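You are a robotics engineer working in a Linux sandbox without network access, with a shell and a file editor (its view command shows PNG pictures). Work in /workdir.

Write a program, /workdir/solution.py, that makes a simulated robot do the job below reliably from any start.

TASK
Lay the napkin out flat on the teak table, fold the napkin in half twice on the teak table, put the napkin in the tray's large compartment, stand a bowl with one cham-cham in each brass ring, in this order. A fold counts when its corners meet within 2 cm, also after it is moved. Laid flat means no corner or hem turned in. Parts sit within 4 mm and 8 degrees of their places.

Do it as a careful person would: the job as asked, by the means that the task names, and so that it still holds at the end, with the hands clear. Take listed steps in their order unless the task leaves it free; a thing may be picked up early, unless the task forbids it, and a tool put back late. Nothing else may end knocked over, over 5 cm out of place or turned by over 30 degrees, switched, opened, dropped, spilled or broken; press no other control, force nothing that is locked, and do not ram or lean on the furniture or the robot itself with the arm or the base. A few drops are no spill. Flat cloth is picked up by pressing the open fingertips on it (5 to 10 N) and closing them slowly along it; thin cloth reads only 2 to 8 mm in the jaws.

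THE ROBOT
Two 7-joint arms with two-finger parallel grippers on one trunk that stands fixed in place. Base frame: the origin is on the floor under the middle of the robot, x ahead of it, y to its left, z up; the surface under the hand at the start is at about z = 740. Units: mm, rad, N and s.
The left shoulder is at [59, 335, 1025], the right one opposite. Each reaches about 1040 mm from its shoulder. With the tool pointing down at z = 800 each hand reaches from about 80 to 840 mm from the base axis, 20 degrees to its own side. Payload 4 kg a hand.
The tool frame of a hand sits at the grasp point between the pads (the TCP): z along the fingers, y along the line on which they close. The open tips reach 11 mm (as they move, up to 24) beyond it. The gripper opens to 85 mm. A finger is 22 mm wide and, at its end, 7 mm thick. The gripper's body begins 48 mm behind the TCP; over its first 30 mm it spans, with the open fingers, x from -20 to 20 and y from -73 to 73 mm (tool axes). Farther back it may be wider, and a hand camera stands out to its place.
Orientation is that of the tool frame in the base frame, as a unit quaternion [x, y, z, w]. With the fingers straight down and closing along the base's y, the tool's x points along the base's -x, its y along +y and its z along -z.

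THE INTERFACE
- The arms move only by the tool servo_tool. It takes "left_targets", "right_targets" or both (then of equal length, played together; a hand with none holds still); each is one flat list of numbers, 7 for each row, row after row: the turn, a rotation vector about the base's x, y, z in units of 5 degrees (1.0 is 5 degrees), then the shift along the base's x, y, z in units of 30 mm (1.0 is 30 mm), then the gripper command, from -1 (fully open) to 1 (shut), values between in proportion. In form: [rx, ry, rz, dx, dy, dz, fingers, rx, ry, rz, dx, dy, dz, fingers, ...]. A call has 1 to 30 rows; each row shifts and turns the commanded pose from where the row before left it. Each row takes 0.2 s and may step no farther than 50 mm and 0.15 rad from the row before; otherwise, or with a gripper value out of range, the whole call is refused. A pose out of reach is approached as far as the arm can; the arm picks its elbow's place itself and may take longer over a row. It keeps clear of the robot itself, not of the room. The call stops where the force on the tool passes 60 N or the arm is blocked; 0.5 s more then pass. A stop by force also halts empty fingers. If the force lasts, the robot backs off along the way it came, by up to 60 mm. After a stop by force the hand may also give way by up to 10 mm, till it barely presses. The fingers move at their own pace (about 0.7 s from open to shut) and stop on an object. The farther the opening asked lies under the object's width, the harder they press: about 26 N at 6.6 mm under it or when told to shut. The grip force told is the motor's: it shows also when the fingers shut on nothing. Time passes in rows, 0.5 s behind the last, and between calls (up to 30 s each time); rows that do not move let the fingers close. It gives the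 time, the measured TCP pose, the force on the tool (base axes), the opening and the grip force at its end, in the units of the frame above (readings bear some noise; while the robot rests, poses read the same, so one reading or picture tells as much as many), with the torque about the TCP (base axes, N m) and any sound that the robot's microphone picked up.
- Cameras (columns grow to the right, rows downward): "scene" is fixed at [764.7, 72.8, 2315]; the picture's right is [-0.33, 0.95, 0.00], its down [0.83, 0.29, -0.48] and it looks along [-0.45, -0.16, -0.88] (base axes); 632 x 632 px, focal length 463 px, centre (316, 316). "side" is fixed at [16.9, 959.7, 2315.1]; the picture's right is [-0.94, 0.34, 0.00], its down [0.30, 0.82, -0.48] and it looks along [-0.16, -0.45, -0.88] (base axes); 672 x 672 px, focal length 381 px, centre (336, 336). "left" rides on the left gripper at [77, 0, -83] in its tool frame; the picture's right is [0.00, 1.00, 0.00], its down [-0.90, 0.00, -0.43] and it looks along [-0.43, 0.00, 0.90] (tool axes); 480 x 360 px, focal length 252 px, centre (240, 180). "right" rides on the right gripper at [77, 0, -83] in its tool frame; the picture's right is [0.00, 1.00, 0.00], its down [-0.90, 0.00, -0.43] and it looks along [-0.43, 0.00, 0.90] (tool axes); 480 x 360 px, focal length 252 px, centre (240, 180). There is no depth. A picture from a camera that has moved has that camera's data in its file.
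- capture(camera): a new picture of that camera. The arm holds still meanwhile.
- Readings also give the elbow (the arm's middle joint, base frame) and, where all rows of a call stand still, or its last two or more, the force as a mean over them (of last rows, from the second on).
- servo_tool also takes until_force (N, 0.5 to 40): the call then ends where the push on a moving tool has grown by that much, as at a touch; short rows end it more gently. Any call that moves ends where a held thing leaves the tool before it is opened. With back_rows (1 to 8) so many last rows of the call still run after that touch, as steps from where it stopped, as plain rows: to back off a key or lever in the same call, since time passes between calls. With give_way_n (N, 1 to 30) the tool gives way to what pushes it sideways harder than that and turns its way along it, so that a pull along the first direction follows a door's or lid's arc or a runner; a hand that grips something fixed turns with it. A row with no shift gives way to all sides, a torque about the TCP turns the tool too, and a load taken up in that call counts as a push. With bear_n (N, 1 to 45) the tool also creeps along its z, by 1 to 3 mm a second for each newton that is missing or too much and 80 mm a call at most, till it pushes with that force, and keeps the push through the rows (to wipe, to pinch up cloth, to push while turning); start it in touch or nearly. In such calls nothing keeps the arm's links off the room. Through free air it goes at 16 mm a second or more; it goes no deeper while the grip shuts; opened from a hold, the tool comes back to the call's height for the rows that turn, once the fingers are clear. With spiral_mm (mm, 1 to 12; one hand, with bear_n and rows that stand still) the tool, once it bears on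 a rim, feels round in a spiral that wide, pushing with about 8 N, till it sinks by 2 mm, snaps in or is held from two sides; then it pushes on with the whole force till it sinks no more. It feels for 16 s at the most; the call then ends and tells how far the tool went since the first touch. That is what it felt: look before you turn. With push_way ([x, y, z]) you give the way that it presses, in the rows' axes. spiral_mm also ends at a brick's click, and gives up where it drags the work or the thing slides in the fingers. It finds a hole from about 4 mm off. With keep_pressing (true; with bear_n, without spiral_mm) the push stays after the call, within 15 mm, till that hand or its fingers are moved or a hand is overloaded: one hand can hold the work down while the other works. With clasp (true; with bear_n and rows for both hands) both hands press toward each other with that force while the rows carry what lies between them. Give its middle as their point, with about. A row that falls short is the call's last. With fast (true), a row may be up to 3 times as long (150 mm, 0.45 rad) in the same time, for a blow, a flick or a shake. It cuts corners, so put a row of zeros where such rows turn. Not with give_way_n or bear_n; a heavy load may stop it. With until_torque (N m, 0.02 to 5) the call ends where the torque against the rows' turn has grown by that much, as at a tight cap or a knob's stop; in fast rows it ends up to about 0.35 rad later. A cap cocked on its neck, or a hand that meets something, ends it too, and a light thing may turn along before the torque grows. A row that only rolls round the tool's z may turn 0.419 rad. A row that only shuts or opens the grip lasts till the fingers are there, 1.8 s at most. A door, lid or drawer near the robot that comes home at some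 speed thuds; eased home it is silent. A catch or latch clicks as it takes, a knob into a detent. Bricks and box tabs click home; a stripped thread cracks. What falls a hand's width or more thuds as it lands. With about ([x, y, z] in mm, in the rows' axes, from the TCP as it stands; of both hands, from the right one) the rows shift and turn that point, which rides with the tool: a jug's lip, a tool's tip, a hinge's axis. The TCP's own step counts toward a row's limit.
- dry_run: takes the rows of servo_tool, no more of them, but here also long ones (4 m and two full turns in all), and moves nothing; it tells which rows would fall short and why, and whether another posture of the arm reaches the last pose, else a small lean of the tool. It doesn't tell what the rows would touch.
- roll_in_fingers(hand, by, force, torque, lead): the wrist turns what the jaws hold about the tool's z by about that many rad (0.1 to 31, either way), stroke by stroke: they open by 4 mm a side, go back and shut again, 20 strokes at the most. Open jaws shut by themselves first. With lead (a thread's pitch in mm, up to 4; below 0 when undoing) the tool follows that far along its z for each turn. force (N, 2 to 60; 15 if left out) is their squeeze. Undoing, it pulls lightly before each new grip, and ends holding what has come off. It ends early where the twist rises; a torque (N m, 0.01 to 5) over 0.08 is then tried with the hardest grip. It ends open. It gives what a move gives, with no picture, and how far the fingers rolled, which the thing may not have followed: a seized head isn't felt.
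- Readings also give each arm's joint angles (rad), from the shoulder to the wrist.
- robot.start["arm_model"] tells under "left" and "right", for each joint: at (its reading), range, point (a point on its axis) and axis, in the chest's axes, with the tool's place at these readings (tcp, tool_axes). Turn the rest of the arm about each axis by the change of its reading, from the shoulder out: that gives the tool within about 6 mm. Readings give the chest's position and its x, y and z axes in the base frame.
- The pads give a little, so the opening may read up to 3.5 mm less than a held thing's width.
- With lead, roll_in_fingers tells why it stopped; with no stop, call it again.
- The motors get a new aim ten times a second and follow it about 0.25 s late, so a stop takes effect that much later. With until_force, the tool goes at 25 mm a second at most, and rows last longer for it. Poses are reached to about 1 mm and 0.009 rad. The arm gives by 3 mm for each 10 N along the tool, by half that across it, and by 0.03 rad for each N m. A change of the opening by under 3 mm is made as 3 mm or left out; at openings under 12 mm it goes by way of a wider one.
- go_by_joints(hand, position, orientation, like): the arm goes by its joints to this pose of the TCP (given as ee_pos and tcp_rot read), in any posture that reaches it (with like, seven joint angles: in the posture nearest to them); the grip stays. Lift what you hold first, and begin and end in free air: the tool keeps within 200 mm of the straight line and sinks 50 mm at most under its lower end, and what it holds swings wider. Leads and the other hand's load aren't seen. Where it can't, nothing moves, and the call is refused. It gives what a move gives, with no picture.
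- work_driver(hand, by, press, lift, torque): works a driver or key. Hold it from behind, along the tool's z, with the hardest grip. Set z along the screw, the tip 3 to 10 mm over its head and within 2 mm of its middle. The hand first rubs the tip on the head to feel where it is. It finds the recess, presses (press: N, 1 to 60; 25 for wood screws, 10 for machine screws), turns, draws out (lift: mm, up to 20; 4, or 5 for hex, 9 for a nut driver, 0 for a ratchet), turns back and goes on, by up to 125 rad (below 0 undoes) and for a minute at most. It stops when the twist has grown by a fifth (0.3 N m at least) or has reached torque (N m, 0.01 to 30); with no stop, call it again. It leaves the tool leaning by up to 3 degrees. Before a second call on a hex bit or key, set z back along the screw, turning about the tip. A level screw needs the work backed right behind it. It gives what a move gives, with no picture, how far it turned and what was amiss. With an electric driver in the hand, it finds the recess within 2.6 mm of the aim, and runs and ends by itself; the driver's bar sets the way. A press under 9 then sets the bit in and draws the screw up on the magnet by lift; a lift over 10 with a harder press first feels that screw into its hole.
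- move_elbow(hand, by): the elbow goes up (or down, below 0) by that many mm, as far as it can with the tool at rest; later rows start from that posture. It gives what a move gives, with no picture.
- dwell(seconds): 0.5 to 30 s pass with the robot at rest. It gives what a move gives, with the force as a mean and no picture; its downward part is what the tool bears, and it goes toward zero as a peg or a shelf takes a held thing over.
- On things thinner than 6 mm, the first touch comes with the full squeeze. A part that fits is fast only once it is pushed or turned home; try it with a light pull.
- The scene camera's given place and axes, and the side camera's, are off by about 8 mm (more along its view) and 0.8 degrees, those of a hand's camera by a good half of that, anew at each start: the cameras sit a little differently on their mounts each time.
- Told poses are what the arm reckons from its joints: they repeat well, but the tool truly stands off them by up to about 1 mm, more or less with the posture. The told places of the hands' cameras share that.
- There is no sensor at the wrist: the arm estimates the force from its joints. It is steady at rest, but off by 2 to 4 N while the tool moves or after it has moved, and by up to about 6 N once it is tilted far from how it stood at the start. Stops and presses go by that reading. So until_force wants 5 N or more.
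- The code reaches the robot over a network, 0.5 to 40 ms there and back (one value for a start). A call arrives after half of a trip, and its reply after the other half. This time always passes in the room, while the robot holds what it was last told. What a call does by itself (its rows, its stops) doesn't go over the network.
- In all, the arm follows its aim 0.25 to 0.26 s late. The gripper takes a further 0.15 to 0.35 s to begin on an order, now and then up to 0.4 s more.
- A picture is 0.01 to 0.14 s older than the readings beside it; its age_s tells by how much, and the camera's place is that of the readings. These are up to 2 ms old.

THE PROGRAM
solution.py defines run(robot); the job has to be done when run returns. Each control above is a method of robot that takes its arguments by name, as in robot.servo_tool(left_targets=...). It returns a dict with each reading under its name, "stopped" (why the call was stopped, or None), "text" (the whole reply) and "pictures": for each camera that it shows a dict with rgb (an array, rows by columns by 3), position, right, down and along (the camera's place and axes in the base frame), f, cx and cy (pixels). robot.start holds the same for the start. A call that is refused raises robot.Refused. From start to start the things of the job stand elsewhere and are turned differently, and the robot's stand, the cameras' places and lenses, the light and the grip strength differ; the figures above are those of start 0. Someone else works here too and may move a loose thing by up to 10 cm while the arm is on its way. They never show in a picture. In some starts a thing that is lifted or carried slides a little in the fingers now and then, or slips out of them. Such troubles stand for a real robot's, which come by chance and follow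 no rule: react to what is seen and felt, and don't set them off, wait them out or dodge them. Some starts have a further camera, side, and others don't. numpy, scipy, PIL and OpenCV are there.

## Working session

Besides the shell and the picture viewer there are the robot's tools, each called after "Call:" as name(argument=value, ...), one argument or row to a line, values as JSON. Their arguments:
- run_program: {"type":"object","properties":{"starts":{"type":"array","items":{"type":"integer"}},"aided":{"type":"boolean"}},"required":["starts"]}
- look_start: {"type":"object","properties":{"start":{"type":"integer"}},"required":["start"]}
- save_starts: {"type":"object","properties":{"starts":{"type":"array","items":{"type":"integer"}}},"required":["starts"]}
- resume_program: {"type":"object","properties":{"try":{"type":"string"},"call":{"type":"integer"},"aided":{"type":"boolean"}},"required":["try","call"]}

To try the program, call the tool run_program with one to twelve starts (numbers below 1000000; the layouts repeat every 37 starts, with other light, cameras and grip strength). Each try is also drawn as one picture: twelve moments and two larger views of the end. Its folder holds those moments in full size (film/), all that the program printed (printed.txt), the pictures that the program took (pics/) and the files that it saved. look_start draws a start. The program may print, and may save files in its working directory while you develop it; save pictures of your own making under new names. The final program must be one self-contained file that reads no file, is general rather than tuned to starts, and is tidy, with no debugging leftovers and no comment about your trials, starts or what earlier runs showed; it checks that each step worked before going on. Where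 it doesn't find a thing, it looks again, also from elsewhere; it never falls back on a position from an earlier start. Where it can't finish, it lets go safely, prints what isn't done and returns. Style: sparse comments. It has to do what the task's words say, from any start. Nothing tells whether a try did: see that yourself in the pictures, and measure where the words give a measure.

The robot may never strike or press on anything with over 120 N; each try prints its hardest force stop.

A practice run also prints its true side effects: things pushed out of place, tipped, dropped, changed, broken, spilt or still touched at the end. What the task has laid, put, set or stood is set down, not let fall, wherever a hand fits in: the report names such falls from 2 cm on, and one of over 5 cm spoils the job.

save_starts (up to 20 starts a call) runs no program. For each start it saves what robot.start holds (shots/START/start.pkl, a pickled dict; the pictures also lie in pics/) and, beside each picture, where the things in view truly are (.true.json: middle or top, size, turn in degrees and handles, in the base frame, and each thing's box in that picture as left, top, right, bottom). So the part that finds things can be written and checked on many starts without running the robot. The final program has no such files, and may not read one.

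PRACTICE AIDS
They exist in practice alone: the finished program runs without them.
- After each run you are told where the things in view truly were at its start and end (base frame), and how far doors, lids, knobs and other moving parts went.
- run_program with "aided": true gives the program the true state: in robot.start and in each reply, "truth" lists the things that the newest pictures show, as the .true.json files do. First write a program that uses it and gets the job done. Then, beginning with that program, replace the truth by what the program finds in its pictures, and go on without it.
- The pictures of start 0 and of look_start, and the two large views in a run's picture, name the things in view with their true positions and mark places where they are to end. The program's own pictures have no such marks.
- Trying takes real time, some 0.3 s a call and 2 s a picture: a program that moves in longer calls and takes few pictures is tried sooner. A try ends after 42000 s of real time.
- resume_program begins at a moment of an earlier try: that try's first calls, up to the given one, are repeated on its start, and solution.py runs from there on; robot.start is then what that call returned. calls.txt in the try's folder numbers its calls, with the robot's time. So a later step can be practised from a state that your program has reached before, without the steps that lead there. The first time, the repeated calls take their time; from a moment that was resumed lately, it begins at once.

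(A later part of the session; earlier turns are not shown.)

```bash
cd /workdir; cat dev/tail.py dev/xf.py dev/x30.py dev/x29.py dev/mk.sh; cat dev/states.py | cut -c1-300
```

```text
# ======== practice only
import os, pickle, time, traceback, functools
np.set_printoptions(precision=1, suppress=True, linewidth=200)
LOG = open('log.txt', 'w', buffering=1)
RUN, START = int(os.path.basename(os.getcwd()).split('_')[0]), int(os.getcwd().split('start')[-1].split('_')[0])
D = dict(n=0, depth=0, calls=0, truth={}, step='', t=0, scene=None)
def log(*a): print(' ' * D['depth'] + ' '.join(str(x) for x in a), file=LOG)
def meet(q):
    q = np.array(q); return [round(norm(q[i] - q[j])) for i, j in ((0, 1), (1, 2), (2, 3), (3, 0), (0, 2), (1, 3))]
class Proxy:
    def __init__(s, r): s.r = r; s.start = r.start; s.Refused = r.Refused
    def __getattr__(s, name):
        def call(**kw):
            D['calls'] += 1; rep = getattr(s.r, name)(**kw); D['t'] = rep.get('time', D['t'])
            if name == 'capture':
                h = kw['camera']; f = f"cap_{D['n']:03d}_{h}_{D['step']}.pkl"; D['n'] += 1
                pickle.dump(dict(D['arms'].reading, **rep, offsets=D['arms'].offsets), open(f, 'wb'))
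                for t in rep.get('truth', []): D['truth'][t['name']] = [u for u in rep['truth'] if u['name'] == t['name']]
                log(f"#{D['calls']}", f)
            else:
                hs = [h for h in HANDS if h + '_targets' in kw or kw.get('hand') == h]
                odd = [l[:200] for l in rep['text'].split('\n') if 'out of reach' in l or 'sound' in l or 'heard' in l]
                log(f"#{D['calls']}", name[:5], rep['time'], *(f"{h[0]} {np.array(rep[h + '_ee_pos'])} F{np.array(rep[h + '_ft_force'])} w{rep[h + '_grip_width']}/{rep[h + '_grip_force']}" for h in hs), rep['stopped'] or '', odd or '')
            return rep
        return call
def traced(cls, *names):
    for name in names:
        def wrap(f, name=name):
            @functools.wraps(f)
            def g(s, *a, **k):
                if name in ('spread', 'toss', 'fold_first', 'fold_second', 'stow', 'smooth', 'serve') and D['scene']:
                    save = dict(offsets=D['arms'].offsets, pose=D['arms'].pose, **{x: getattr(D['scene'], x) for x in ('table', 'tray', 'plate', 'bowls', 'napkin')})
                    pickle.dump(save, open(f"state_{D['calls']}_{name}.pkl", 'wb'))
                log('>', name, *[x for x in a if isinstance(x, (str, int, float, dict, np.ndarray)) and 'Corner' not in str(x)]); D['depth'] += 1; old = D['step']; D['step'] = name
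                try: r = f(s, *a, **k)
                except Trouble as e: log('TROUBLE', e); D['last'] = name + '!'; raise
                finally: D['depth'] -= 1; D['step'] = old
                T = D['truth']
                if name == 'look_at_napkin':
                    log('= cloth', r.centre, 'area %.3f' % (r.area / NAPKIN ** 2), r.whole, 'flat', r.lies_flat(), 'rect', np.sort(cv2.minAreaRect(r.outline.astype('f'))[1]), 'quad', r.quadrangle().round().astype(int).tolist(), [(k.place.round().astype(int).tolist(), round(float(k.square), 2), round(float(k.pattern), 2)) for k in r.corners])
                    if 'napkin' in T: t = T['napkin'][0]; log('= TRUE', np.array(t['own_corners']).astype(int).tolist(), t['lies_open'], t['top_z'], 'meet', meet(t['own_corners']))
                    D['looks'] = D.get('looks', 0) + 1
                    pickle.dump(dict(rgb=r.plan.rgb.astype('u1'), origin=r.plan.origin, outline=r.outline, corners=[(k.place, k.square, k.pattern) for k in r.corners], truth=T.get('napkin'), after=D.get('last', '') + D.get('tag', '')), open(f"cloth_{D['looks']:02d}.pkl", 'wb'))
                elif name == 'survey':
                    log('= table', s.table.ravel(), 'tray', s.tray.ravel(), 'plate', s.plate, 'bowls', *s.bowls, 'napkin', s.napkin)
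                    log('= TRUE', {n: [t['centre'][:2] for t in T.get(n, [])] for n in ('teal tray', 'sweets plate', 'steel katori bowl')})
                elif name == 'find_bowl': log('= bowl', s.scene.bowls[a[1]], r, 'rings', *s.rings, 'TRUE', [t['centre'] for t in T.get('steel katori bowl', [])])
                elif r is not None and name != 'lay_flat': log('=', r)
                if name in ('spread', 'pull_apart', 'toss', 'fold_first', 'fold_second', 'stow', 'smooth'): D['last'] = name + (' '.join(map(str, a[1:])) if name == 'spread' else '')
                return r
            return g
        setattr(cls, name, wrap(getattr(cls, name)))
traced(Scene, 'survey', 'look_at_napkin')
traced(Server, 'find_bowl', 'find_loose_sweet', 'fill', 'move_bowl', 'find_places', 'stand', 'serve', 'push_plate', 'put_back')
traced(Folder, 'centred', 'pinch', 'pull_apart', 'spread', 'toss', 'let_go', 'fold_first', 'fold_second', 'stow', 'smooth')
_arms, _scene = Arms.__init__, Scene.__init__
def _a(s, robot): D['arms'] = s; _arms(s, robot)
def _s(s, arms): D['scene'] = s; _scene(s, arms)
Arms.__init__, Scene.__init__ = _a, _s
_run = run
def run(robot):
    t = time.time()
    try: globals().get('trial', _run)(Proxy(robot))
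    except Exception as e: log(traceback.format_exc()); print('EXC', repr(e))
    log('real', round(time.time() - t))
def true_corners(robot):
    rep = robot.r.capture(camera='scene'); D['calls'] += 1
    t = [t for t in rep.get('truth', []) if t['name'] == 'napkin']
    return np.array(t[0]['own_corners'], float) if t else np.full((4, 3), 0.0)
def told(f, what, pics=False):
    K = true_corners(f.arms.robot)
    log('RESULT', what, 'meet', meet(K), 'x', K[:, 0].round(), 'y', K[:, 1].round(), 'z', (K[:, 2] - 740).round(), 'w', [D['arms'].width(h) for h in HANDS])
    if pics:
        for h in HANDS: f.arms.look(h)
    return K
def save_state(f, name):
    pickle.dump(dict(offsets=f.arms.offsets, pose=f.arms.pose, **{x: getattr(f.scene, x) for x in ('table', 'tray', 'plate', 'bowls', 'napkin')}), open(f"state_{D['calls']}_{name}.pkl", 'wb'))
def halving(self, hold, skew, turn, brush):
    ahead, end = way(-90), np.array([self.middle[0] + 15, self.lane - 70])
    lift = hold.at(hold.centre, HALF_HANGING + 28, step=20)
    turned = [hold.but(turn=done * (turn - skew)) for done in (0.33, 0.67, 1)]
    start = end - (0.85 * HALF_HANGING + 15 + brush) * ahead
    swing = [h.at(hold.centre + (k + 1) / 3 * (start - hold.centre), HALF_HANGING + 28, step=20) for k, h in enumerate(turned)]
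    return [lift, *swing, {'rows': 4}, *turned[-1].laying(end, ahead, HALF_HANGING, brush, 13)], turned[-1].tipping(end, ahead)
def fold_first(self, cloth):
    near_right, far_right, far_left, near_left = cloth.quadrangle()
    along = unit(far_right + far_left - near_right - near_left)
    middles = {'left': (near_left + far_left) / 2, 'right': (near_right + far_right) / 2}
    grips = {}
    for hand, side in SIDE.items():
        yaw = heading(along) + 90 * side
        grips[hand] = self.grip(hand, middles[hand] - 15 * way(yaw), yaw, PINCH)
    self.hover(grips)
    grips = {hand: self.centred(hand, grip) for hand, grip in grips.items()}
    turn = 90 if self.lane > -150 else -90
    self.fold(grips, halving(self, Hold(grips), heading(along), turn, 90), np.array([self.middle[0], self.lane]))


ARC = ((0.09, 50), (0.26, 86), (0.5, 104), (0.72, 88), (0.89, 52))
def flip(self, cloth, K, W=(46, 46), inner=(38, 38), insets=(26, 15), tilt=(8, 8), pitch=0, over=0, side=1, far='right', arc=ARC,
         sweep=((6, 10, 30), (34, 11, 30), (62, 13, 30), (70, 60, 30))):
    q = cloth.quadrangle(); near_right, far_right, far_left, near_left = q
    along = -side * unit(near_left + far_left - near_right - far_right); out = side * left_of(along)
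    here = K[side * (K[:, 1] - cloth.centre[1]) > 0, :2]; there = K[side * (K[:, 1] - cloth.centre[1]) < 0, :2]
    N = (near_left if side > 0 else near_right) @ out
    near = OTHER[far]; grips = {}
    for k, (hand, at, lean, yaw, s) in enumerate(((near, N + insets[0], tilt[0] * out, heading(out), (here @ along).mean() - 1),
                                   (far, (here @ out).min() - insets[1], -tilt[1] * out, heading(out) + 180 * SIDE[far], (here @ along).min()))):
        grips[hand] = self.grip(hand, at * out + (s + inner[k] - W[k] / 2) * along, yaw, W[k], lean)
    log('GRIPS', grips, 'quad', q.round().tolist())
    self.hover(grips)
    pinch(self, grips, along)
    told(self, 'pinched', True)
    held = {hand: self.arms.pose[hand] for hand in HANDS}
    def at(done, height, beyond=0, width=0, step=18):
        leg = {'step': step}
        for hand, p in held.items():
            travel = (there @ along).mean() - 39 + over - p[:2] @ along
            p = changed(p, (done * travel + beyond) * along, grips[hand][2] + height, width)
            p[4:6] -= done * pitch * along
            leg[hand] = leaned(hand, p)
        return leg
    self.arms.move(*(at(*p) for p in arc), at(0.97, 22, step=12), at(1, 8, step=8), rest=1); told(self, 'down', True)
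    self.scene.napkin = cloth.centre + 78 * along
    b, z, w = sweep[0]
    self.arms.move(dict(at(1, z, b, w), rows=2), {}, {}, *(at(1, z, b, w, step=8 if z < 30 else 30) for b, z, w in sweep[1:]))
def pinch(self, grips, along):
    arms, pressed = self.arms, self.press(grips, PRESS)
    legs = [{hand: changed(p, done * p[6] / 2 * along, width=(1 - done) * p[6]) for hand, p in pressed.items()} for done in np.linspace(0, 1, 8)]
    arms.move(*legs, rest=2)
    for eased in (0, 1, 2):
        if max(arms.width(hand) for hand in grips) > 3.2: arms.move(raised(legs[-1], eased), rest=2)
    with contextlib.suppress(Trouble): arms.move(raised(legs[-1], 8, step=8), rest=1)
    if min(map(arms.width, grips)) < 0.6: told(self, 'missed', True); raise Trouble('missed')
    arms.move(raised(legs[-1], 25, step=9))
V = {80: dict(), 81: dict(W=(38, 38), inner=(39, 40)), 82: dict(W=(46, 38), inner=(28, 40), insets=(34, 15))}
def trial(robot):
    scene, f = resumed(robot)
    cloth = scene.look_at_napkin(scene.look_pair(scene.napkin, 95, 340) if 0 else None); K = told(f, 'strip')
    flip(f, cloth, K, **V[RUN]); cloth = scene.look_at_napkin(); told(f, 'quarter'); save_state(f, 'stow')
def true_corners(robot):
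    rep = robot.r.capture(camera='scene'); D['calls'] += 1
    t = [t for t in rep.get('truth', []) if t['name'] == 'napkin']
    return np.array(t[0]['own_corners'], float) if t else np.full((4, 3), 0.0)
def told(K, what, u):
    K = K[D['order'][::HANDED]]; m = K[1:3, :2].mean(0)
    log('RESULT', what, 'max', max(meet(K)), 'u', ((K[:, :2] - m) @ u).round(), 'v', ((K[:, :2] - m) @ left_of(u) * HANDED).round(), 'z', (K[:, 2] - 740).round(), 'head', round(heading(u)))
traced(Folder, 'align')
LIMIT, SERVE = 560, False
def trial(robot):
    last = lambda: np.array(D['truth']['napkin'][0]['own_corners'], float)
    def fold(s, grips, moves, centre, least=1.0):
        s.pinch(grips, least=least); s.folded, s.scene.napkin = True, centre
        for k, legs in enumerate(moves):
            s.arms.move(*legs)
            if len(grips) == 1 and k == 0: told(true_corners(robot), 'hang w%.1f' % s.arms.width(*grips), s.crease)
    Folder.fold = fold
    _a = Folder.attempt
    def attempt(s, step, cloth):
        name = step.__name__
        if D['t'] > LIMIT and name == 'open_up': raise Trouble('enough')
        if name == 'fold_first': D['order'] = [int(np.argmin(np.linalg.norm(last()[:, :2] - cloth.quadrangle()[i], axis=1))) for i in (2, 3, 0, 1)]; log('ORDER', D['order'])
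        cloth = _a(s, step, cloth)
        if name in ('fold_second', 'align', 'smooth', 'stow'):
            told(last(), '%s short %.0f rect %s' % (name[-6:], cloth.shortfall(s.crease), np.sort(cv2.minAreaRect(cloth.outline.astype('f'))[1]).round()), cloth.square(s.crease)[1])
        return cloth
    Folder.attempt = attempt
    _fs = Folder.fold_and_stow
    def fs(s):
        if D['t'] > LIMIT: raise Trouble('enough')
        _fs(s)
    Folder.fold_and_stow = fs
    if not SERVE: Server.serve = lambda s: None
    _run(robot)
#!/bin/bash
cd /workdir; cat dev/p1.py dev/p2.py dev/p3.py dev/p4.py dev/tail.py "$@" > solution.py; python3 -m py_compile solution.py && wc -l solution.py
STATES = {697: 'gASVTAMAAAAAAAB9lCiMB29mZnNldHOUfZQojARsZWZ0lIwWbnVtcHkuX2NvcmUubXVsdGlhcnJheZSMDF9yZWNvbnN0cnVjdJSTlIwFbnVtcHmUjAduZGFycmF5lJOUSwCFlEMBYpSHlFKUKEsBSwOFlGgHjAVkdHlwZZSTlIwCZjiUiYiHlFKUKEsDjAE8lE5OTkr/////Sv////9LAHSUYolDGE7IA7iS/A3ANA/ghTmA9j8Yw0/jFLQjwJR0lGJoBIwGc2NhbGFylJOUaBNDCGtc
def resumed(robot):
    import base64
    d = pickle.loads(base64.b64decode(STATES[START]))
    arms = Arms.__new__(Arms); arms.robot, arms.reading, arms.offsets, arms.pose = robot, dict(robot.start), d['offsets'], d['pose']; D['arms'] = arms; arms.drift, arms.wall = {}, d['table'][1, 0] + 5
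    scene = Scene(arms)
    for k in ('table', 'tray', 'plate', 'bowls', 'napkin'): setattr(scene, k, d[k])
    return scene, Folder(scene, Server(scene))
def side_pose(hand, at, direction, distance=300, lean=60):
    d = way(direction); p = pose((0, 0), 0, nearest([direction + 180 + k * 360 for k in (-1, 0, 1)], 180 * SIDE[hand]), OPEN, lean * d)
    tcp, turn = tool_frame(p)
    p[:3] = at - turn.apply(CAMERA_AT + distance * np.array([-0.174, 0, 0.985])) - tcp
    return p
```

```bash
cd /workdir; grep -h "RESULT\|GRIPS\|EXC\|TROUBLE" runs/08[012]_*/log.txt | cut -c1-330; ls runs/081_start697; cat dev/t27.py | head -60; cat dev/z.py dev/caps.py
```

```text
RESULT strip meet [312, 12, 314, 11, 323, 304] x [562. 547. 541. 554.] y [-226.   86.   96. -218.] z [1. 3. 2. 1.] w [85.3, 85.3]
GRIPS {'left': array([414.5,  69.6, 742.9,   3.3,   8. ,   0.5,  46. ]), 'right': array([ 526.9,   80.2,  742.9, -176.7,   -8. ,   -0.5,   46. ])} quad [[407.0, -224.0], [565.0, -224.0], [549.0, 95.0], [388.0, 84.0]]
RESULT pinched meet [282, 28, 272, 9, 279, 275] x [552. 543. 540. 546.] y [-219.   59.   59. -212.] z [ 1. 50. 22.  1.] w [6.8, 2.3]
RESULT down meet [50, 27, 31, 11, 38, 46] x [553. 557. 554. 546.] y [-219. -183. -182. -211.] z [ 1. 36.  9.  1.] w [6.8, 2.3]
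RESULT quarter meet [13, 19, 20, 9, 20, 19] x [553. 566. 559. 547.] y [-222. -219. -211. -215.] z [ 1.  1. 17.  1.] w [85.3, 84.8]
RESULT strip meet [312, 12, 314, 11, 323, 304] x [562. 547. 541. 554.] y [-226.   86.   96. -218.] z [1. 3. 2. 1.] w [85.3, 85.3]
GRIPS {'left': array([415.1,  64.8, 742.9,   3.2,   8. ,   0.4,  38. ]), 'right': array([ 527.2,   74.2,  742.9, -176.8,   -8. ,   -0.4,   38. ])} quad [[407.0, -224.0], [565.0, -224.0], [549.0, 95.0], [388.0, 84.0]]
RESULT pinched meet [283, 30, 273, 10, 280, 277] x [564. 538. 542. 556.] y [-221.   56.   57. -215.] z [ 1. 55. 25.  1.] w [3.6, 2.3]
RESULT down meet [55, 28, 34, 10, 41, 50] x [563. 552. 557. 556.] y [-222. -184. -183. -215.] z [ 2. 40. 12.  1.] w [3.6, 2.3]
RESULT quarter meet [2, 22, 18, 11, 22, 10] x [563. 561. 559. 556.] y [-223. -224. -208. -215.] z [ 2.  2. 17.  1.] w [85.3, 85.3]
RESULT strip meet [312, 12, 314, 11, 323, 304] x [562. 547. 541. 554.] y [-226.   86.   96. -218.] z [1. 3. 2. 1.] w [85.3, 85.3]
calls.txt
cap_000_left_look_at_napkin.pkl
cap_001_right_look_at_napkin.pkl
cap_002_left_.pkl
cap_003_right_.pkl
cap_004_left_.pkl
cap_005_right_.pkl
cap_006_left_look_at_napkin.pkl
cap_007_right_look_at_napkin.pkl
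cloth_01.pkl
cloth_02.pkl
film
film.png
log.txt
pics
printed.txt
solution.py
state_26_stow.pkl
exec(open('/workdir/dev/t17.py').read().split('_fold=Folder.fold')[0])
np.set_printoptions(precision=0,suppress=True)
tables=set()
for k in range(37):
    d=json.load(open(glob.glob(f'/workdir/shots/{k}/pics/*scene*.true.json')[0]));d=d if isinstance(d,list) else d['things']
    tables|={tuple((t.get('centre') or t.get('top'))[:2]) for t in d if t['name']=='teak table'}
for c in sorted(tables):
    c=np.array(c);arms=FakeArms();sc=Scene(arms);sc.table=c+np.outer((-.5,.5),TABLE_SIZE);sc.tray=c+(-100,-308)+np.outer((-.5,.5),TRAY_SIZE);sc.plate=c+(60,-203+343+70);sc.bowls=[c+(-200,-203+370+38)]
    arms.wall=sc.table[1,0]+5;f=Folder(sc,None);f.centred=lambda h,g:g;o=[];flat=Rect(f.middle,155,155);f.stretch=lambda half,xy,h:by_corners(114)
    far={'left':Corner(0,flat.q[2],way(180),way(-90)),'right':Corner(1,flat.q[1],way(90),way(180))}
    for name,job in dict(farL=lambda:f.spread(f.corner_grips(far,-1),90,-1),farR=lambda:f.spread(f.corner_grips(far,-1),-90,-1),s0=lambda:f.spread(f.corner_grips(flat.tips()),0),f1=lambda:f.fold_first(flat),f2=lambda:f.fold_second(Rect(f.crease_place+(50,0),80,158)),al=lambda:f.align(Diamond(sc.napkin)),sm=lambda:f.smooth(Rect(sc.napkin,80,80)),st=lambda:f.stow(Rect(sc.napkin,80,80)),sm2=lambda:f.smooth(Rect(sc.napkin,80,80))).items():
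        arms.travel({h:view(h,np.array([f.middle[0],f.lane+95*sd,TABLE]),340,90*sd) for h,sd in SIDE.items()});arms.reset()
        try: job();o.append(f'{name} l{arms.lean:.0f}'+(f' GAP{arms.gap:.0f}' if arms.gap<25 else '')+(f' STEP{arms.step:.0f}' if arms.step>49.5 else '')+(f' FAR{arms.bad:.0f}' if arms.bad>726 else ''))
        except Exception as t: o.append(name+' X '+str(t)[-24:])
    print(c,f.folding_hand[0],f.crease_place,'|'.join(o))
import sys,os,cv2,numpy as np
sys.path.insert(0,'/workdir/dev')
from caps import *
# z.py cols scale x0 y0 x1 y1 caps...: brightened crops
cols,sc=int(sys.argv[1]),float(sys.argv[2]);x0,y0,x1,y1=map(int,sys.argv[3:7]);ims=[]
for f in sys.argv[7:]:
    d,h,p=load(f);im=p['rgb'][y0:y1,x0:x1].astype('f');im=(255*np.clip(im/np.percentile(im,99.5),0,1)**.65).astype('u1')
    ims.append(label(cv2.resize(im,None,fx=sc,fy=sc,interpolation=cv2.INTER_CUBIC),f.split('runs/')[1][:3]+' '+f.split('start')[1][:3]+' '+os.path.basename(f)[4:-5]))
sheet(ims,cols)
import sys,pickle,glob,os,cv2,numpy as np
def load(f):
    d=pickle.load(open(f,'rb'));h=os.path.basename(f).split('_')[2].split('.')[0];return d,h,d['pictures'][h]
def sheet(ims,cols,out='dev/t.png'):
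    H=max(i.shape[0] for i in ims);W=max(i.shape[1] for i in ims);o=[]
    for i in ims:
        if i.ndim==2:i=np.dstack([i]*3)
        c=np.zeros((H,W,3),np.uint8);c[:i.shape[0],:i.shape[1]]=i;o.append(c)
    while len(o)%cols:o.append(np.zeros_like(o[0]))
    cv2.imwrite(out,np.vstack([np.hstack(o[i:i+cols]) for i in range(0,len(o),cols)])[...,::-1])
def label(im,t):
    im=np.ascontiguousarray(im).copy();cv2.putText(im,t,(3,14),0,.5,(255,255,0),1);return im
if __name__=='__main__':
    cols,sc=int(sys.argv[1]),float(sys.argv[2]);ims=[]
    for f in sys.argv[3:]:
        d,h,p=load(f);im=cv2.resize(p['rgb'],None,fx=sc,fy=sc,interpolation=cv2.INTER_AREA if sc<1 else cv2.INTER_CUBIC)
        ims.append(label(im,f.split('start')[1].split('/')[0]+' '+os.path.basename(f)[4:-4]))
    sheet(ims,cols)
```

```bash
cd /workdir; cat sim/m.py sim/w.py | cut -c1-260 | head -220; cat sim/e.py | cut -c1-260 | head -80
```

```text
# my own toy model of napkin + two grippers, driven by the same Folder code
import os;os.environ['OMP_NUM_THREADS']='1';os.environ['OPENBLAS_NUM_THREADS']='1'
import sys,time,pickle,mujoco,warnings;warnings.simplefilter("ignore");mujoco.set_mju_user_warning(lambda s:None)
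for p in ('p1','p2','p3','p4'): exec(open(f'/workdir/dev/{p}.py').read())
np.set_printoptions(precision=1,suppress=True,linewidth=200)
N=17;CORN=[(N-1,0),(N-1,N-1),(0,N-1),(0,0)]
def xml(young=1e2,mass=.02,mu=.8,table=.5,dt=.001,tray=(0,0),its=100,flip=1,rad=.0007,damp=.0001,solver='CG',hard=.97,**k):
    g=''.join(f'''<body name="m{h}" mocap="true" pos="0 {s} 1"/><body name="h{h}" pos="0 {s} 1" gravcomp="1"><freejoint/><inertial pos="0 0 0" mass="1" diaginertia=".01 .01 .01"/>'''+
      ''.join(f'''<body gravcomp="1"><joint name="j{h}{k}" type="slide" axis="0 {sg} 0" damping="60" armature=".3" range="0 .05"/><geom type="mesh" mesh="f" pos="0 {sg*.0035} -.022" mass=".05" friction="1.2" contype="2" conaffinity="5" solref=".004 1" solimp="
    tx,ty=np.array(tray)/1e3
    t=''.join(f'<geom type="box" pos="{tx+x} {ty+y} {.74+z/2}" size="{a} {b} {z/2}" friction="{table}" contype="1" conaffinity="0"/>' for x,y,a,b,z in((0,0,.155,.105,.004),(0,.103,.155,.002,.018),(0,-.103,.155,.002,.018),(.153,0,.002,.105,.018),(-.052,0,.002,.
    e=k.get('edge');top=f'<geom type="plane" size="2 2 .1" pos="0 0 .74" friction="{table}" contype="1" conaffinity="0"/>'
    if e: top=f'<geom type="box" size=".4 .6 .02" pos="{e/1e3+.403} 0 .72" friction="{table}" contype="1" conaffinity="0"/><geom type="capsule" size=".003" fromto="{e/1e3+.003} -.5 .737 {e/1e3+.003} .5 .737" friction="{table}" contype="2" conaffinity="4" prior
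    pts=''.join(f'<body name="v{i*N+j}" pos="{(i-8)*.0194} {(j-8)*.0194} 0"><joint type="slide" axis="1 0 0"/><joint type="slide" axis="0 1 0"/><joint type="slide" axis="0 0 1"/><geom size="{rad}" mass="{mass/N/N}" friction=".01" contype="0" conaffinity="1"/><
    for i in range(N-1):
        for j in range(N-1):
            a,b,c,d=i*N+j,(i+1)*N+j,(i+1)*N+j+1,i*N+j+1
            el+=[a,b,d,b,c,d] if flip else [a,b,c,a,c,d]
    patches='';E=np.array(el).reshape(16,16,6);P=k.get('patch',4)
    for i in range(0,16,P):
        for j in range(0,16,P):
            u,inv=np.unique(E[i:i+P,j:j+P],return_inverse=True)
            patches+=f"""<flex name="p{i}_{j}" dim="2" body="{' '.join(f'v{x}' for x in u)}" vertex="{'0 0 0 '*len(u)}" element="{' '.join(map(str,inv.ravel()))}" radius="{rad}"><contact contype="4" conaffinity="6" selfcollide="auto" internal="false" friction=
    return f'''<mujoco><size memory="200M"/><option timestep="{dt}" solver="{solver}" iterations="{its}" tolerance="1e-6" jacobian="sparse" integrator="Euler" cone="{k.get('cone','pyramidal')}" impratio="{k.get('imp',1)}"/>
<asset><mesh name="f" vertex="-0.011 -0.0035 -0.022 -0.011 -0.0035 0.022 -0.011 0.0035 -0.022 -0.011 0.0035 0.022 0.011 -0.0035 -0.022 0.011 -0.0035 0.022 0.011 0.0035 -0.022 0.011 0.0035 0.022"/></asset><default><geom solref=".004 1" solimp="{hard} {hard} .00
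{pts}</worldbody><deformable><flex name="c" dim="2" body="{' '.join(f'v{i}' for i in range(N*N))}" vertex="{'0 0 0 '*N*N}" element="{' '.join(map(str,el))}" radius="{rad}">
<elasticity young="{young}" poisson="0" thickness=".001" elastic2d="bend" damping="{damp}"/>
<contact contype="0" conaffinity="0" selfcollide="none" internal="false"/></flex>{patches}</deformable>
<equality><flex flex="c" solref=".004 1" solimp="{k.get('soft',.95)} .99 .001"/>{''.join(f'<weld body1="m{h}" body2="h{h}" solref=".035 1" solimp=".2 .2 .001"/><joint joint1="j{h}0" joint2="j{h}1" solref=".005 1"/>' for h in HANDS)}{''.join(f'<connect body1="v
<actuator>{''.join(f'<position joint="j{h}{k}" kp="8000" forcerange="-30 30" forcelimited="true"/>' for h in HANDS for k in(0,1))}</actuator></mujoco>'''
class Toy(Arms):
    def __init__(s,**k):
        s.m=mujoco.MjModel.from_xml_string(xml(**k));s.d=mujoco.MjData(s.m);s.pose={h:aside(h) for h in HANDS};s.drift={};s.wall=9999;s.snaps=[];s.shut=k.get('shut',3.5);s.glued={};s.T=.2
        s.reading={h+'_joint angles':[0]*7 for h in HANDS};s.b=s.m.flex_vertbodyid[:N*N];s.qa=s.m.jnt_qposadr[s.m.body_jntadr[s.b]][0];s.m.dof_damping[16:]=k.get('air',2e-4)
        s.put(s.pose);s.kd,s.ks,s.kx=k.get('kd',1.6e-5),k.get('ks',0),k.get('kx',0);el=s.m.flex_elem.reshape(-1,3)[:512];E={}
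        for t in el:
            for a in range(3): E.setdefault(tuple(sorted((t[a],t[a-1]))),[]).append(t[a-2])
        s.H=np.array([(*e,*o) for e,o in E.items() if len(o)==2]);I=np.arange(N*N).reshape(N,N);s.rest=s.m.body_pos[s.b].copy()
        s.S=np.r_[np.c_[I[2:].ravel(),I[:-2].ravel()],np.c_[I[:,2:].ravel(),I[:,:-2].ravel()]] if not s.kx else s.H[:,2:];s.L=np.linalg.norm(s.rest[s.S[:,0]]-s.rest[s.S[:,1]],axis=1)
    def bend(s):
        x=s.d.qpos[s.qa:].reshape(-1,3)+s.rest;F=np.zeros((N*N,3))
        def add(i,g):
            for c in range(3): F[:,c]+=np.bincount(i,g[:,c],N*N)
        if s.kd:
            a,b,c,d=(x[i] for i in s.H.T);e=b-a;l=np.linalg.norm(e,axis=1)[:,None];n1,n2=np.cross(e,c-a),np.cross(d-a,e);A1,A2=(n1*n1).sum(1)[:,None],(n2*n2).sum(1)[:,None]
            th=np.arctan2((np.cross(n1,n2)*e/l).sum(1),(n1*n2).sum(1))[:,None];gc,gd=-l*n1/A1,-l*n2/A2;tc,td=((c-a)*e).sum(1)[:,None]/l**2,((d-a)*e).sum(1)[:,None]/l**2;M=-s.kd*th*(l/.0194)**2
            add(s.H.T.ravel(),np.vstack([M*g for g in(-(1-tc)*gc-(1-td)*gd,-tc*gc-td*gd,gc,gd)]))
        if s.ks or s.kx:
            e=x[s.S[:,0]]-x[s.S[:,1]];l=np.linalg.norm(e,axis=1)+1e-6;g=((s.ks or s.kx)*(s.L-l)/l)[:,None]*e;add(s.S.T.ravel(),np.vstack([g,-g]))
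        s.d.qfrc_applied[16:]=F.ravel()
    def aim(s,h,p):
        i=HANDS.index(h);s.d.mocap_pos[i]=p[:3]/1e3;s.d.mocap_quat[i]=np.roll(tool_frame(p)[1].as_quat(),1);s.d.ctrl[2*i:2*i+2]=max(p[6],s.shut)/2e3
    def put(s,poses):
        for h,p in poses.items():
            i=HANDS.index(h);s.aim(h,p);s.d.qpos[9*i:9*i+9]=*s.d.mocap_pos[i],*s.d.mocap_quat[i],p[6]/2e3,p[6]/2e3;s.pose[h]=p;s.reading[h+'_ee_pos']=tool_frame(p)[0]
    def travel(s,t): s.put({h:t.get(h,aside(h)) for h in HANDS})
    @property
    def v(s): return 1e3*(s.d.qpos[s.qa:].reshape(-1,3)+s.m.body_pos[s.b]).reshape(N,N,3)
    def set(s,v): s.d.qpos[s.qa:]=(v.reshape(-1,3)/1e3-s.m.body_pos[s.b]).ravel();s.d.qvel[:]=0
    def width(s,h): i=HANDS.index(h);return max(1.01,1e3*s.d.qpos[9*i+7:9*i+9].sum())
    def force(s,h):
        i=HANDS.index(h);return s.d.efc_force[s.d.efc_type==0][7*i:7*i+3]*1.0 if 0 else (s.d.qpos[9*i:9*i+3]-s.d.mocap_pos[i])*3300
    def wait(s,t):
        for _ in range(int(t/s.m.opt.timestep)):
            if s.kd or s.ks or s.kx: s.bend()
            mujoco.mj_step(s.m,s.d)
    def snap(s,tag=''): s.snaps.append((tag,s.v.copy(),{h:(s.d.qpos[9*i:9*i+9].copy()) for i,h in enumerate(HANDS)}))
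    def feel(s,h,on):
        i=HANDS.index(h);g=[j for j in range(s.m.ngeom) if s.m.body_rootid[s.m.geom_bodyid[j]]==s.m.body('h'+h).id]
        s.m.geom_contype[g]=2*on;s.m.geom_conaffinity[g]=5*on
    def glue(s,h,width):
        e=s.m.neq-48+24*HANDS.index(h)
        if width>9 and h in s.glued: s.d.eq_active[e:e+24]=0;s.glued.pop(h);s.feel(h,1)
    def pin(s,h,ids,world):
        i=HANDS.index(h);e=s.m.neq-48+24*i;q=s.d.qpos[9*i:9*i+7];loc=Rotation.from_quat(np.roll(q[3:],-1)).inv().apply(world/1e3-q[:3]);s.glued[h]=ids
        for n,j in enumerate(ids): s.m.eq_obj1id[e+n]=s.b[j];s.m.eq_data[e+n,:6]=0,0,0,*loc[n];s.d.eq_active[e+n]=1
    def ideal(s,grips,still=None,top=()):
        s.put(grips);v=s.v.reshape(-1,3).copy();plan={}
        for h,g in grips.items():
            s.feel(h,0);a,c=way(g[3]),way(g[3]+90);x,y=(v[:,:2]-g[:2])@a,(v[:,:2]-g[:2])@c;band=abs(x)<17
            y0=y[band][np.argmin(abs(y[band]))];ids=np.flatnonzero(band&(abs(y-y0)<27));k=np.round((y[ids]-y0)/19.4)
            lay=np.array([sum((abs(x[ids]-x[j])<9.7)&(k==kj)&(v[ids,2]<v[j,2])) for j,kj in zip(ids,k)])
            if h in top: ids,k,lay=ids[lay>0],k[lay>0],lay[lay>0]*0
            plan[h]=ids,k,lay,g[:2]+np.outer(x[ids],a),c,y0,(still[h]*g[6]/2 if still else np.zeros(2))
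        for t in np.linspace(0,1,60):
            for h,(ids,k,lay,base,c,y0,sh) in plan.items():
                s.aim(h,changed(grips[h],t*sh,width=(1-t)*grips[h][6]));half=(1-t)*19.4+t*(.8+1.6*lay)
                w=np.c_[base+np.outer(k*half+(1-t)*y0,c)+t*sh,740.8+1.5*lay+(k==0)*np.sqrt(19.4**2-((1-t)*19.4+t*1.5)**2)]
                u=min(1,5*t);s.pin(h,ids,u*w+(1-u)*v[ids])
            s.wait(.02)
        s.pose.update({h:changed(g,plan[h][-1],width=0) for h,g in grips.items()});s.snap('shut');s.move(raised(dict((h,s.pose[h]) for h in grips),22,step=9))
    def play(s,path):
        k=10
        for a,b in zip(path,path[1:]):
            for j in range(k):
                for h in b: s.aim(h,a[h]+(b[h]-a[h])*(j+1)/k)
                s.wait(s.T/k+1e-9)
            s.snap()
            for h in b: s.glue(h,b[h][6])
        s.wait(.2);s.pose.update(path[-1]);s.reading.update({h+'_ee_pos':tool_frame(p)[0] for h,p in path[-1].items()})
    def corners(s): return np.array([s.v[c] for c in CORN])
    def meet(s): q=s.corners();return [round(norm(q[i]-q[j])) for i,j in((0,1),(1,2),(2,3),(3,0),(0,2),(1,3))]
class Seen:
    def __init__(s,arms):
        v=arms.v.reshape(-1,3);s.centre=v[:,:2].mean(0);m=np.zeros((1400,1400),'u1')
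        for e in arms.m.flex_elem.reshape(-1,3)[:512]: cv2.fillPoly(m,[np.round(v[e,:2]+(0,700)).astype('i')[:,::-1].copy()],1)
        s.mask=m>0;s.plan=type('P',(),dict(origin=np.array([0,-700.]),scale=1));s.outline=Cloth.trace(s);s.area=m.sum()
    quadrangle=Cloth.quadrangle
def world(c=(583,-42),**k):
    c=np.array(c,float);arms=Toy(tray=c+(-100,-308),**k);sc=Scene(arms);sc.table=c+np.outer((-.5,.5),TABLE_SIZE);sc.tray=c+(-100,-308)+np.outer((-.5,.5),TRAY_SIZE);sc.plate=c+(0,300);sc.bowls=[]
    f=Folder(sc,None);f.centred=lambda h,g:g;f.pinch=arms.ideal
    v=arms.v;v[...,:2]+=f.middle;v[...,2]=740.8;arms.set(v);return arms,f
def draw(arms,snaps,views=((0,90),(-35,25)),size=230,name='/workdir/dev/t%s.png'%os.environ.get('O',''),cols=8,half=150):
    el=arms.m.flex_elem.reshape(-1,3)[:512];ims=[];ij=np.mgrid[:N,:N].reshape(2,-1).T[el].mean(1)
    col=np.array([(235,90,80),(90,200,90),(100,130,245),(230,120,230)])[np.select([(ij[:,0]>8)&(ij[:,1]<8),ij[:,0]>8,ij[:,1]>8],[0,1,2],3)]
    for tag,v,hands in snaps:
        v=v.reshape(-1,3);c=(v.max(0)+v.min(0))/2;colm=[]
        for az,elv in views:
            d=np.array([*(np.cos(np.radians(elv))*way(az)),-np.sin(np.radians(elv))]);r=np.array([*way(az-90),0]);u=np.cross(r,d);k=size/2/half
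            px=lambda p:np.round(16*(np.stack([(p-c)@r,-(p-c)@u],-1)*k+size/2)).astype('i')
            im=np.full((size,size,3),50,'u1')
            for t in np.arange(-200,201,50):
                for a,b in(((t,-200),(t,200)),((-200,t),(200,t))): cv2.line(im,*map(tuple,px(np.array([[*(c[:2]+a),740],[*(c[:2]+b),740]]))),(75,75,75),1,cv2.LINE_AA,4)
            zb=np.full((size,size),1e9);P=px(v)/16;dep=v@d;n=np.cross(v[el[:,1]]-v[el[:,0]],v[el[:,2]]-v[el[:,0]]);n/=np.linalg.norm(n,axis=1)[:,None]+1e-9
            for e,cc,nn in zip(el,col,n):
                p=P[e];lo=np.maximum(np.floor(p.min(0)).astype(int),0);hi=np.minimum(np.ceil(p.max(0)).astype(int)+1,size);M=np.c_[p,np.ones(3)]
                if (hi<=lo).any() or abs(np.linalg.det(M))<1e-3: continue
                X,Y=np.meshgrid(np.arange(lo[0],hi[0]),np.arange(lo[1],hi[1]));w=np.dstack([X,Y,np.ones(X.shape)])@np.linalg.inv(M);z=w@dep[e];sl=(slice(lo[1],hi[1]),slice(lo[0],hi[0]))
                ok=(w>-.02).all(-1)&(z<zb[sl]);zb[sl][ok]=z[ok];im[sl][ok]=(cc*(.45+.55*abs(nn@unit(d+.6*r-.6*u)))*(1-.25*(w.min(-1)<.05))[...,None])[ok]
            for q in hands.values():
                R=Rotation.from_quat(np.roll(q[3:7],-1))
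                for sg in(1,-1): cv2.polylines(im,[px(q[:3]*1e3+R.apply([(x,sg*(q[7]*1e3+3),z) for x,z in((-11,-44),(-11,0),(11,0),(11,-44))]))],0,(255,255,0),1,cv2.LINE_AA,4)
            colm.append(im)
        im=np.vstack(colm);cv2.putText(im,tag,(3,13),0,.42,(255,255,255),1);ims.append(im)
    ims+=[ims[0]*0]*(-len(ims)%cols);cv2.imwrite(name,np.vstack([np.hstack(ims[i:i+cols]) for i in range(0,len(ims),cols)])[...,::-1])
def some(snaps,n,a=0): return [(f'{i} '+snaps[i][0],)+snaps[i][1:] for i in np.linspace(a,len(snaps)-1,n).round().astype(int)]
def strip(arms,f,up=14,shear=0,at=None):
    """the state after fold 1, made by hand"""
    v=arms.v;x0=f.front+25 if at is None else at
    for i in range(N):
        k=abs(i-8);top=i>8
        v[i,:,0]=x0+(0 if k==0 else np.sqrt(19.4**2-(up-(3 if top else 0))**2)+(k-1)*19.4)
        v[i,:,2]=740.75+(up if k==0 else 1.6*top+1.4*(top and k==1));v[i,:,1]-=shear*k/8*top
    arms.set(v);arms.wait(.6)
def one(pitch=42,roll=0,turn=0,unpitch=0,inset=24,hanging=None,brush=80,shear=6,ahead=-90,stay=0,lean=22,low=13):
    strip(arms,f,shear=shear);nr,fr,fl,nl=Seen(arms).quadrangle();o=way(0);h='right';Y=150
    v=arms.v;v[...,1]+=Y;arms.set(v);spot=arms.v[8,8,:2]+inset*o
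    g=pose(spot,CLOTH+4,-180,PINCH,lean*o);f.pinch({h:g});n=way(ahead)
    H=hanging or 150+40*min(1,pitch/35);a=way(ahead+turn)
    def at(xy,z,r=0,up=0,w=0): return {h:pose(xy,CLOTH+z+4,-180,w,(lean-pitch+up*unpitch)*o-r*roll*n)}
    xy=spot+60*o;arms.move(dict(at(xy,H+28),step=20),{'rows':4});end=xy+(.85*H+15+brush)*a
    curve=((0.85,H-20,0),(0.62,.72*H,.3),(0.42,.54*H,.55),(0.26,.33*H,.8),(0.15,.15*H,1))
    arms.move(at(xy,H+14),*(dict(at(end-(l*H+15)*a,z,r,r),step=22) for l,z,r in curve),dict(at(end-15*a,low,1,1),step=14),dict(at(end,low,1,1),step=9));arms.snap('laid')
    arms.move(dict(at(end+12*a,low,1,1,24),rows=2),{},dict(at(end+43*a,low+1,1,1,24),step=12),at(end+43*a,60,1,1,24))
def hang(pitch=42,inset=24,shear=6,lean=22,H=215):
    strip(arms,f,shear=shear);o=way(0);h='right'
    v=arms.v;v[...,1]+=150;arms.set(v);spot=arms.v[8,8,:2]+inset*o
    f.pinch({h:pose(spot,CLOTH+4,-180,PINCH,lean*o)})
    top=pose(spot+60*o,CLOTH+H,-180,0,(lean-pitch)*o);arms.move({h:top,'step':20},{'rows':6});arms.snap('hang')
    return top
def rep(top):
    v=arms.v-top[:3];print('  ridge top',v[16,8],v[14,8],'bot',v[0,8],v[2,8],'M',v[8,0],v[8,16],'K',*[v[c] for c in CORN],flush=True)
def frame(p): return p[:3],tool_frame(p)[1]
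def two(pitch=30,inset=24,shear=6,lean=22,H=205,along=108,deep=26,flean=-10,droop=0,brush=90,hanging=140,low=13,side=0,roll=0,tip=30,pull=0,adv=12):
    top=hang(pitch,inset,shear,lean,H);o=way(0);c,s=np.cos(np.radians(pitch+droop)),np.sin(np.radians(pitch+droop))
    r,u=np.array([c,0,-s]),np.array([s,0,c])
    tip0=top[:3]+along*r+(19-deep)*u+(0,side,0);far=pose(tip0,tip0[2],180,OPEN,(flean-pitch-droop)*o);fz=tool_frame(far)[1].apply([0,0,1])
    up=far.copy();up[:3]-=70*fz;arms.put({'left':up});arms.feel('left',1)
    pre=far.copy();pre[:3]-=adv*fz;arms.move({'left':pre,'step':25});arms.move({'left':changed(pre,width=45),'rows':2});arms.snap('open');arms.move({'left':changed(far,width=6.5),'rows':6},{});arms.snap('grip')
    v=arms.v.reshape(-1,3);loc=tool_frame(far)[1].inv().apply(v-far[:3]);ids=np.flatnonzero((abs(loc[:,0])<17)&(abs(loc[:,1])<8)&(loc[:,2]<8)&(loc[:,2]>-44))[:24]
    print('  tips',loc[1*N+8],loc[15*N+8])
    arms.pin('left',ids,v[ids]);arms.feel('left',0);arms.pose['left']=changed(far,width=0)
    n=way(-90)
    def at(xy,z,a=0,w=0,rr=0):
        c,s=np.cos(np.radians(a)),np.sin(np.radians(a));t=np.array([*xy,CLOTH+z+4]);q=t+(along+pull*(a==0))*np.array([c,0,-s])+(19-deep)*np.array([s,0,c])
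        return {'right':pose(t,t[2],-180,w,(lean+droop-a)*o-rr*roll*n),'left':pose(q,max(q[2],CLOTH+4),180,w,(flean-a)*o-rr*roll*n)}
    xy=top[:2];arms.move(*(at(xy,H-4,a) for a in np.linspace(pitch+droop,0,5)[1:]),{'rows':3});arms.snap('level')
    L=hanging;end=xy+(.85*L+15+brush)*n
    curve=((0.85,L-20,0),(0.62,.72*L,.3),(0.42,.54*L,.55),(0.26,.33*L,.8),(0.15,.15*L,1))
    arms.move(at(xy,L+14),*(dict(at(end-(l*L+15)*n,z,rr=k),step=22) for l,z,k in curve),dict(at(end-15*n,low,rr=1),step=14),dict(at(end,low,rr=1),step=9));arms.snap('laid')
    print('  laid',arms.meet())
    arms.move(dict(at(end+12*n,low,0,24,1),rows=2),{},dict(at(end+(12+tip)*n,low+1,0,24,1),step=12),at(end+(12+tip)*n,60,0,24,1))
CURVE=((0.85,.85),(0.62,.72),(0.42,.54),(0.26,.33),(0.15,.15))
def laydown(at,xy,n,L,brush,low,tip=30,w=24):
    end=xy+(.85*L+15+brush)*n
    arms.move(at(xy,L+14),*(dict(at(end-(l*L+15)*n,z*L),step=22) for l,z in CURVE),dict(at(end-15*n,low),step=14),dict(at(end,low),step=9));arms.snap('laid')
    arms.laid=max(arms.meet())
    arms.move(dict(at(end+12*n,low,w),rows=2),{},dict(at(end+(12+tip)*n,low+1,w),step=12),at(end+(12+tip)*n,60,w))
def book(sl=135,sr=58,gap=14,dz=0,way_=1,brush=100,low=13,L=140,ahead=-90,tilt=0):
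    v=arms.v;v[...,1]+=150;arms.set(v);C=arms.v[8,8,:2].copy()
    f.pinch({'left':pose(C+(0,sl),CLOTH,270,PINCH),'right':pose(C-(0,sr),CLOTH,-90,PINCH)})
    def at(xy,z,w=0,k=1):
        a=90*k*way_;o={}
        for h,s_,y0 in(('left',sl,270),('right',sr,-90)):
            sg=SIDE[h];d=way(sg*(90-a));o[h]=pose(xy+(s_-.5*gap*k)*d+k*gap/2*np.array([0,sg]),CLOTH+z+dz*k*(sg*way(ahead)[1]<0),y0-sg*a,w)
        return o
    arms.move(dict(at(C,L+30,k=0),step=20),{'rows':2});arms.snap('hang')
    arms.move(*(dict(at(C,L+30,k=k),step=20) for k in np.linspace(0,1,7)[1:]),{'rows':3});arms.snap('level')
    laydown(at,C,way(ahead),L,brush,low)
def wings(pitch=30,inset=24,shear=6,lean=22,H=205,s=80,deep=22,off=15,brush=100,low=13,L=140,ahead=-90,skew=0,adv=0):
    top=hang(pitch,inset,shear,lean,H);o=way(0);c,sn=np.cos(np.radians(pitch)),np.sin(np.radians(pitch))
    r,u=np.array([c,0,-sn]),np.array([sn,0,c]);C=top[:3]-inset*r+19*u
    tip0=C-s*u+deep*r;far=pose(tip0,tip0[2],0,OPEN,(90-pitch-off)*o);fz=tool_frame(far)[1].apply([0,0,1])
    up=far.copy();up[:3]-=70*fz;arms.put({'left':up});arms.feel('left',1)
    arms.move({'left':far,'step':25});arms.snap('open');arms.move({'left':changed(far,width=6.5),'rows':7},{});arms.snap('grip')
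    v=arms.v.reshape(-1,3);loc=tool_frame(far)[1].inv().apply(v-far[:3]);ids=np.flatnonzero((abs(loc[:,0])<19)&(abs(loc[:,1])<8)&(loc[:,2]<10)&(loc[:,2]>-44))[:24]
    print('  tips',*[(divmod(int(j),N),loc[j].round().astype(int).tolist()) for j in ids if j//N==8])
    arms.pin('left',ids,v[ids]);arms.feel('left',0);arms.pose['left']=changed(far,width=0)
    arms.move({'right':changed(top,width=40),'rows':2},{'right':changed(top,(30,0),top[2]+70,40)});arms.put({'right':aside('right')})
    def at(xy,z,w=0): return {'left':pose(xy,CLOTH+z+4,0,w,(skew-off)*o)}
    arms.move(dict(at(tip0[:2],L+45),step=15),{'rows':4});arms.snap('level')
    laydown(at,tip0[:2],way(ahead),L,brush,low)
def w1(pitch=25,pitch1=62,inset=24,shear=6,lean=28,H=205,s=120,deep=22,off=22,brush=90,low=13,L=175,ahead=-90,drop=0,tip=30,roll=0):
    top=hang(pitch,inset,shear,lean,H);o=way(0);n=way(ahead)
    def both(xy,z,p,w=(0,0),k=0):
        c,sn=np.cos(np.radians(p)),np.sin(np.radians(p));r,u=np.array([c,0,-sn]),np.array([sn,0,c]);t=np.array([*xy,CLOTH+z]);q=t+(deep-inset)*r+(19-s)*u
        return {'right':rolled(pose(t,t[2],-180,w[0],(lean-p)*o),k*roll,n),'left':rolled(pose(q,q[2],0,w[1],(90-p-off)*o),k*roll,n)}
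    far=both(top[:2],H,pitch,(0,OPEN))['left'];fz=tool_frame(far)[1].apply([0,0,1])
    up=far.copy();up[:3]-=70*fz;arms.put({'left':up});arms.feel('left',1)
    arms.move({'left':far,'step':25});arms.snap('open');arms.move({'left':changed(far,width=6.5),'rows':7},{});arms.snap('grip')
# e.py 'func(args)' ... : runs each in the toy (2 at a time); W= world args; draws V snapshots of each
exec(open('/workdir/sim/m.py').read());exec(open('/workdir/sim/w.py').read())
import multiprocessing as mp
def job(e):
    global arms,f
    e,_,w=e.partition('|');k=eval(f'dict({w})');t=time.time();arms,f=world(**k);exec(e,globals());arms.wait(.2);arms.snap()
    print(e,w,'laid',getattr(arms,'laid',''),'->',max(arms.meet()),arms.meet(),'top',int(arms.v[...,2].max()),f'{time.time()-t:.0f}s',flush=True)
    return e+' '+w,arms.snaps
if __name__=='__main__':
    with mp.Pool(2,maxtasksperchild=1) as P: R=P.map(job,sys.argv[1:],1)
    pickle.dump(R,open('/workdir/sim/last%s.pkl'%os.environ.get('O',''),'wb'))
    arms,f=world();draw(arms,[(e[e.find('(')+1:][:34],)+s[-1][1:] for e,s in R],views=((180,90),),half=135,cols=min(8,len(R)))
```

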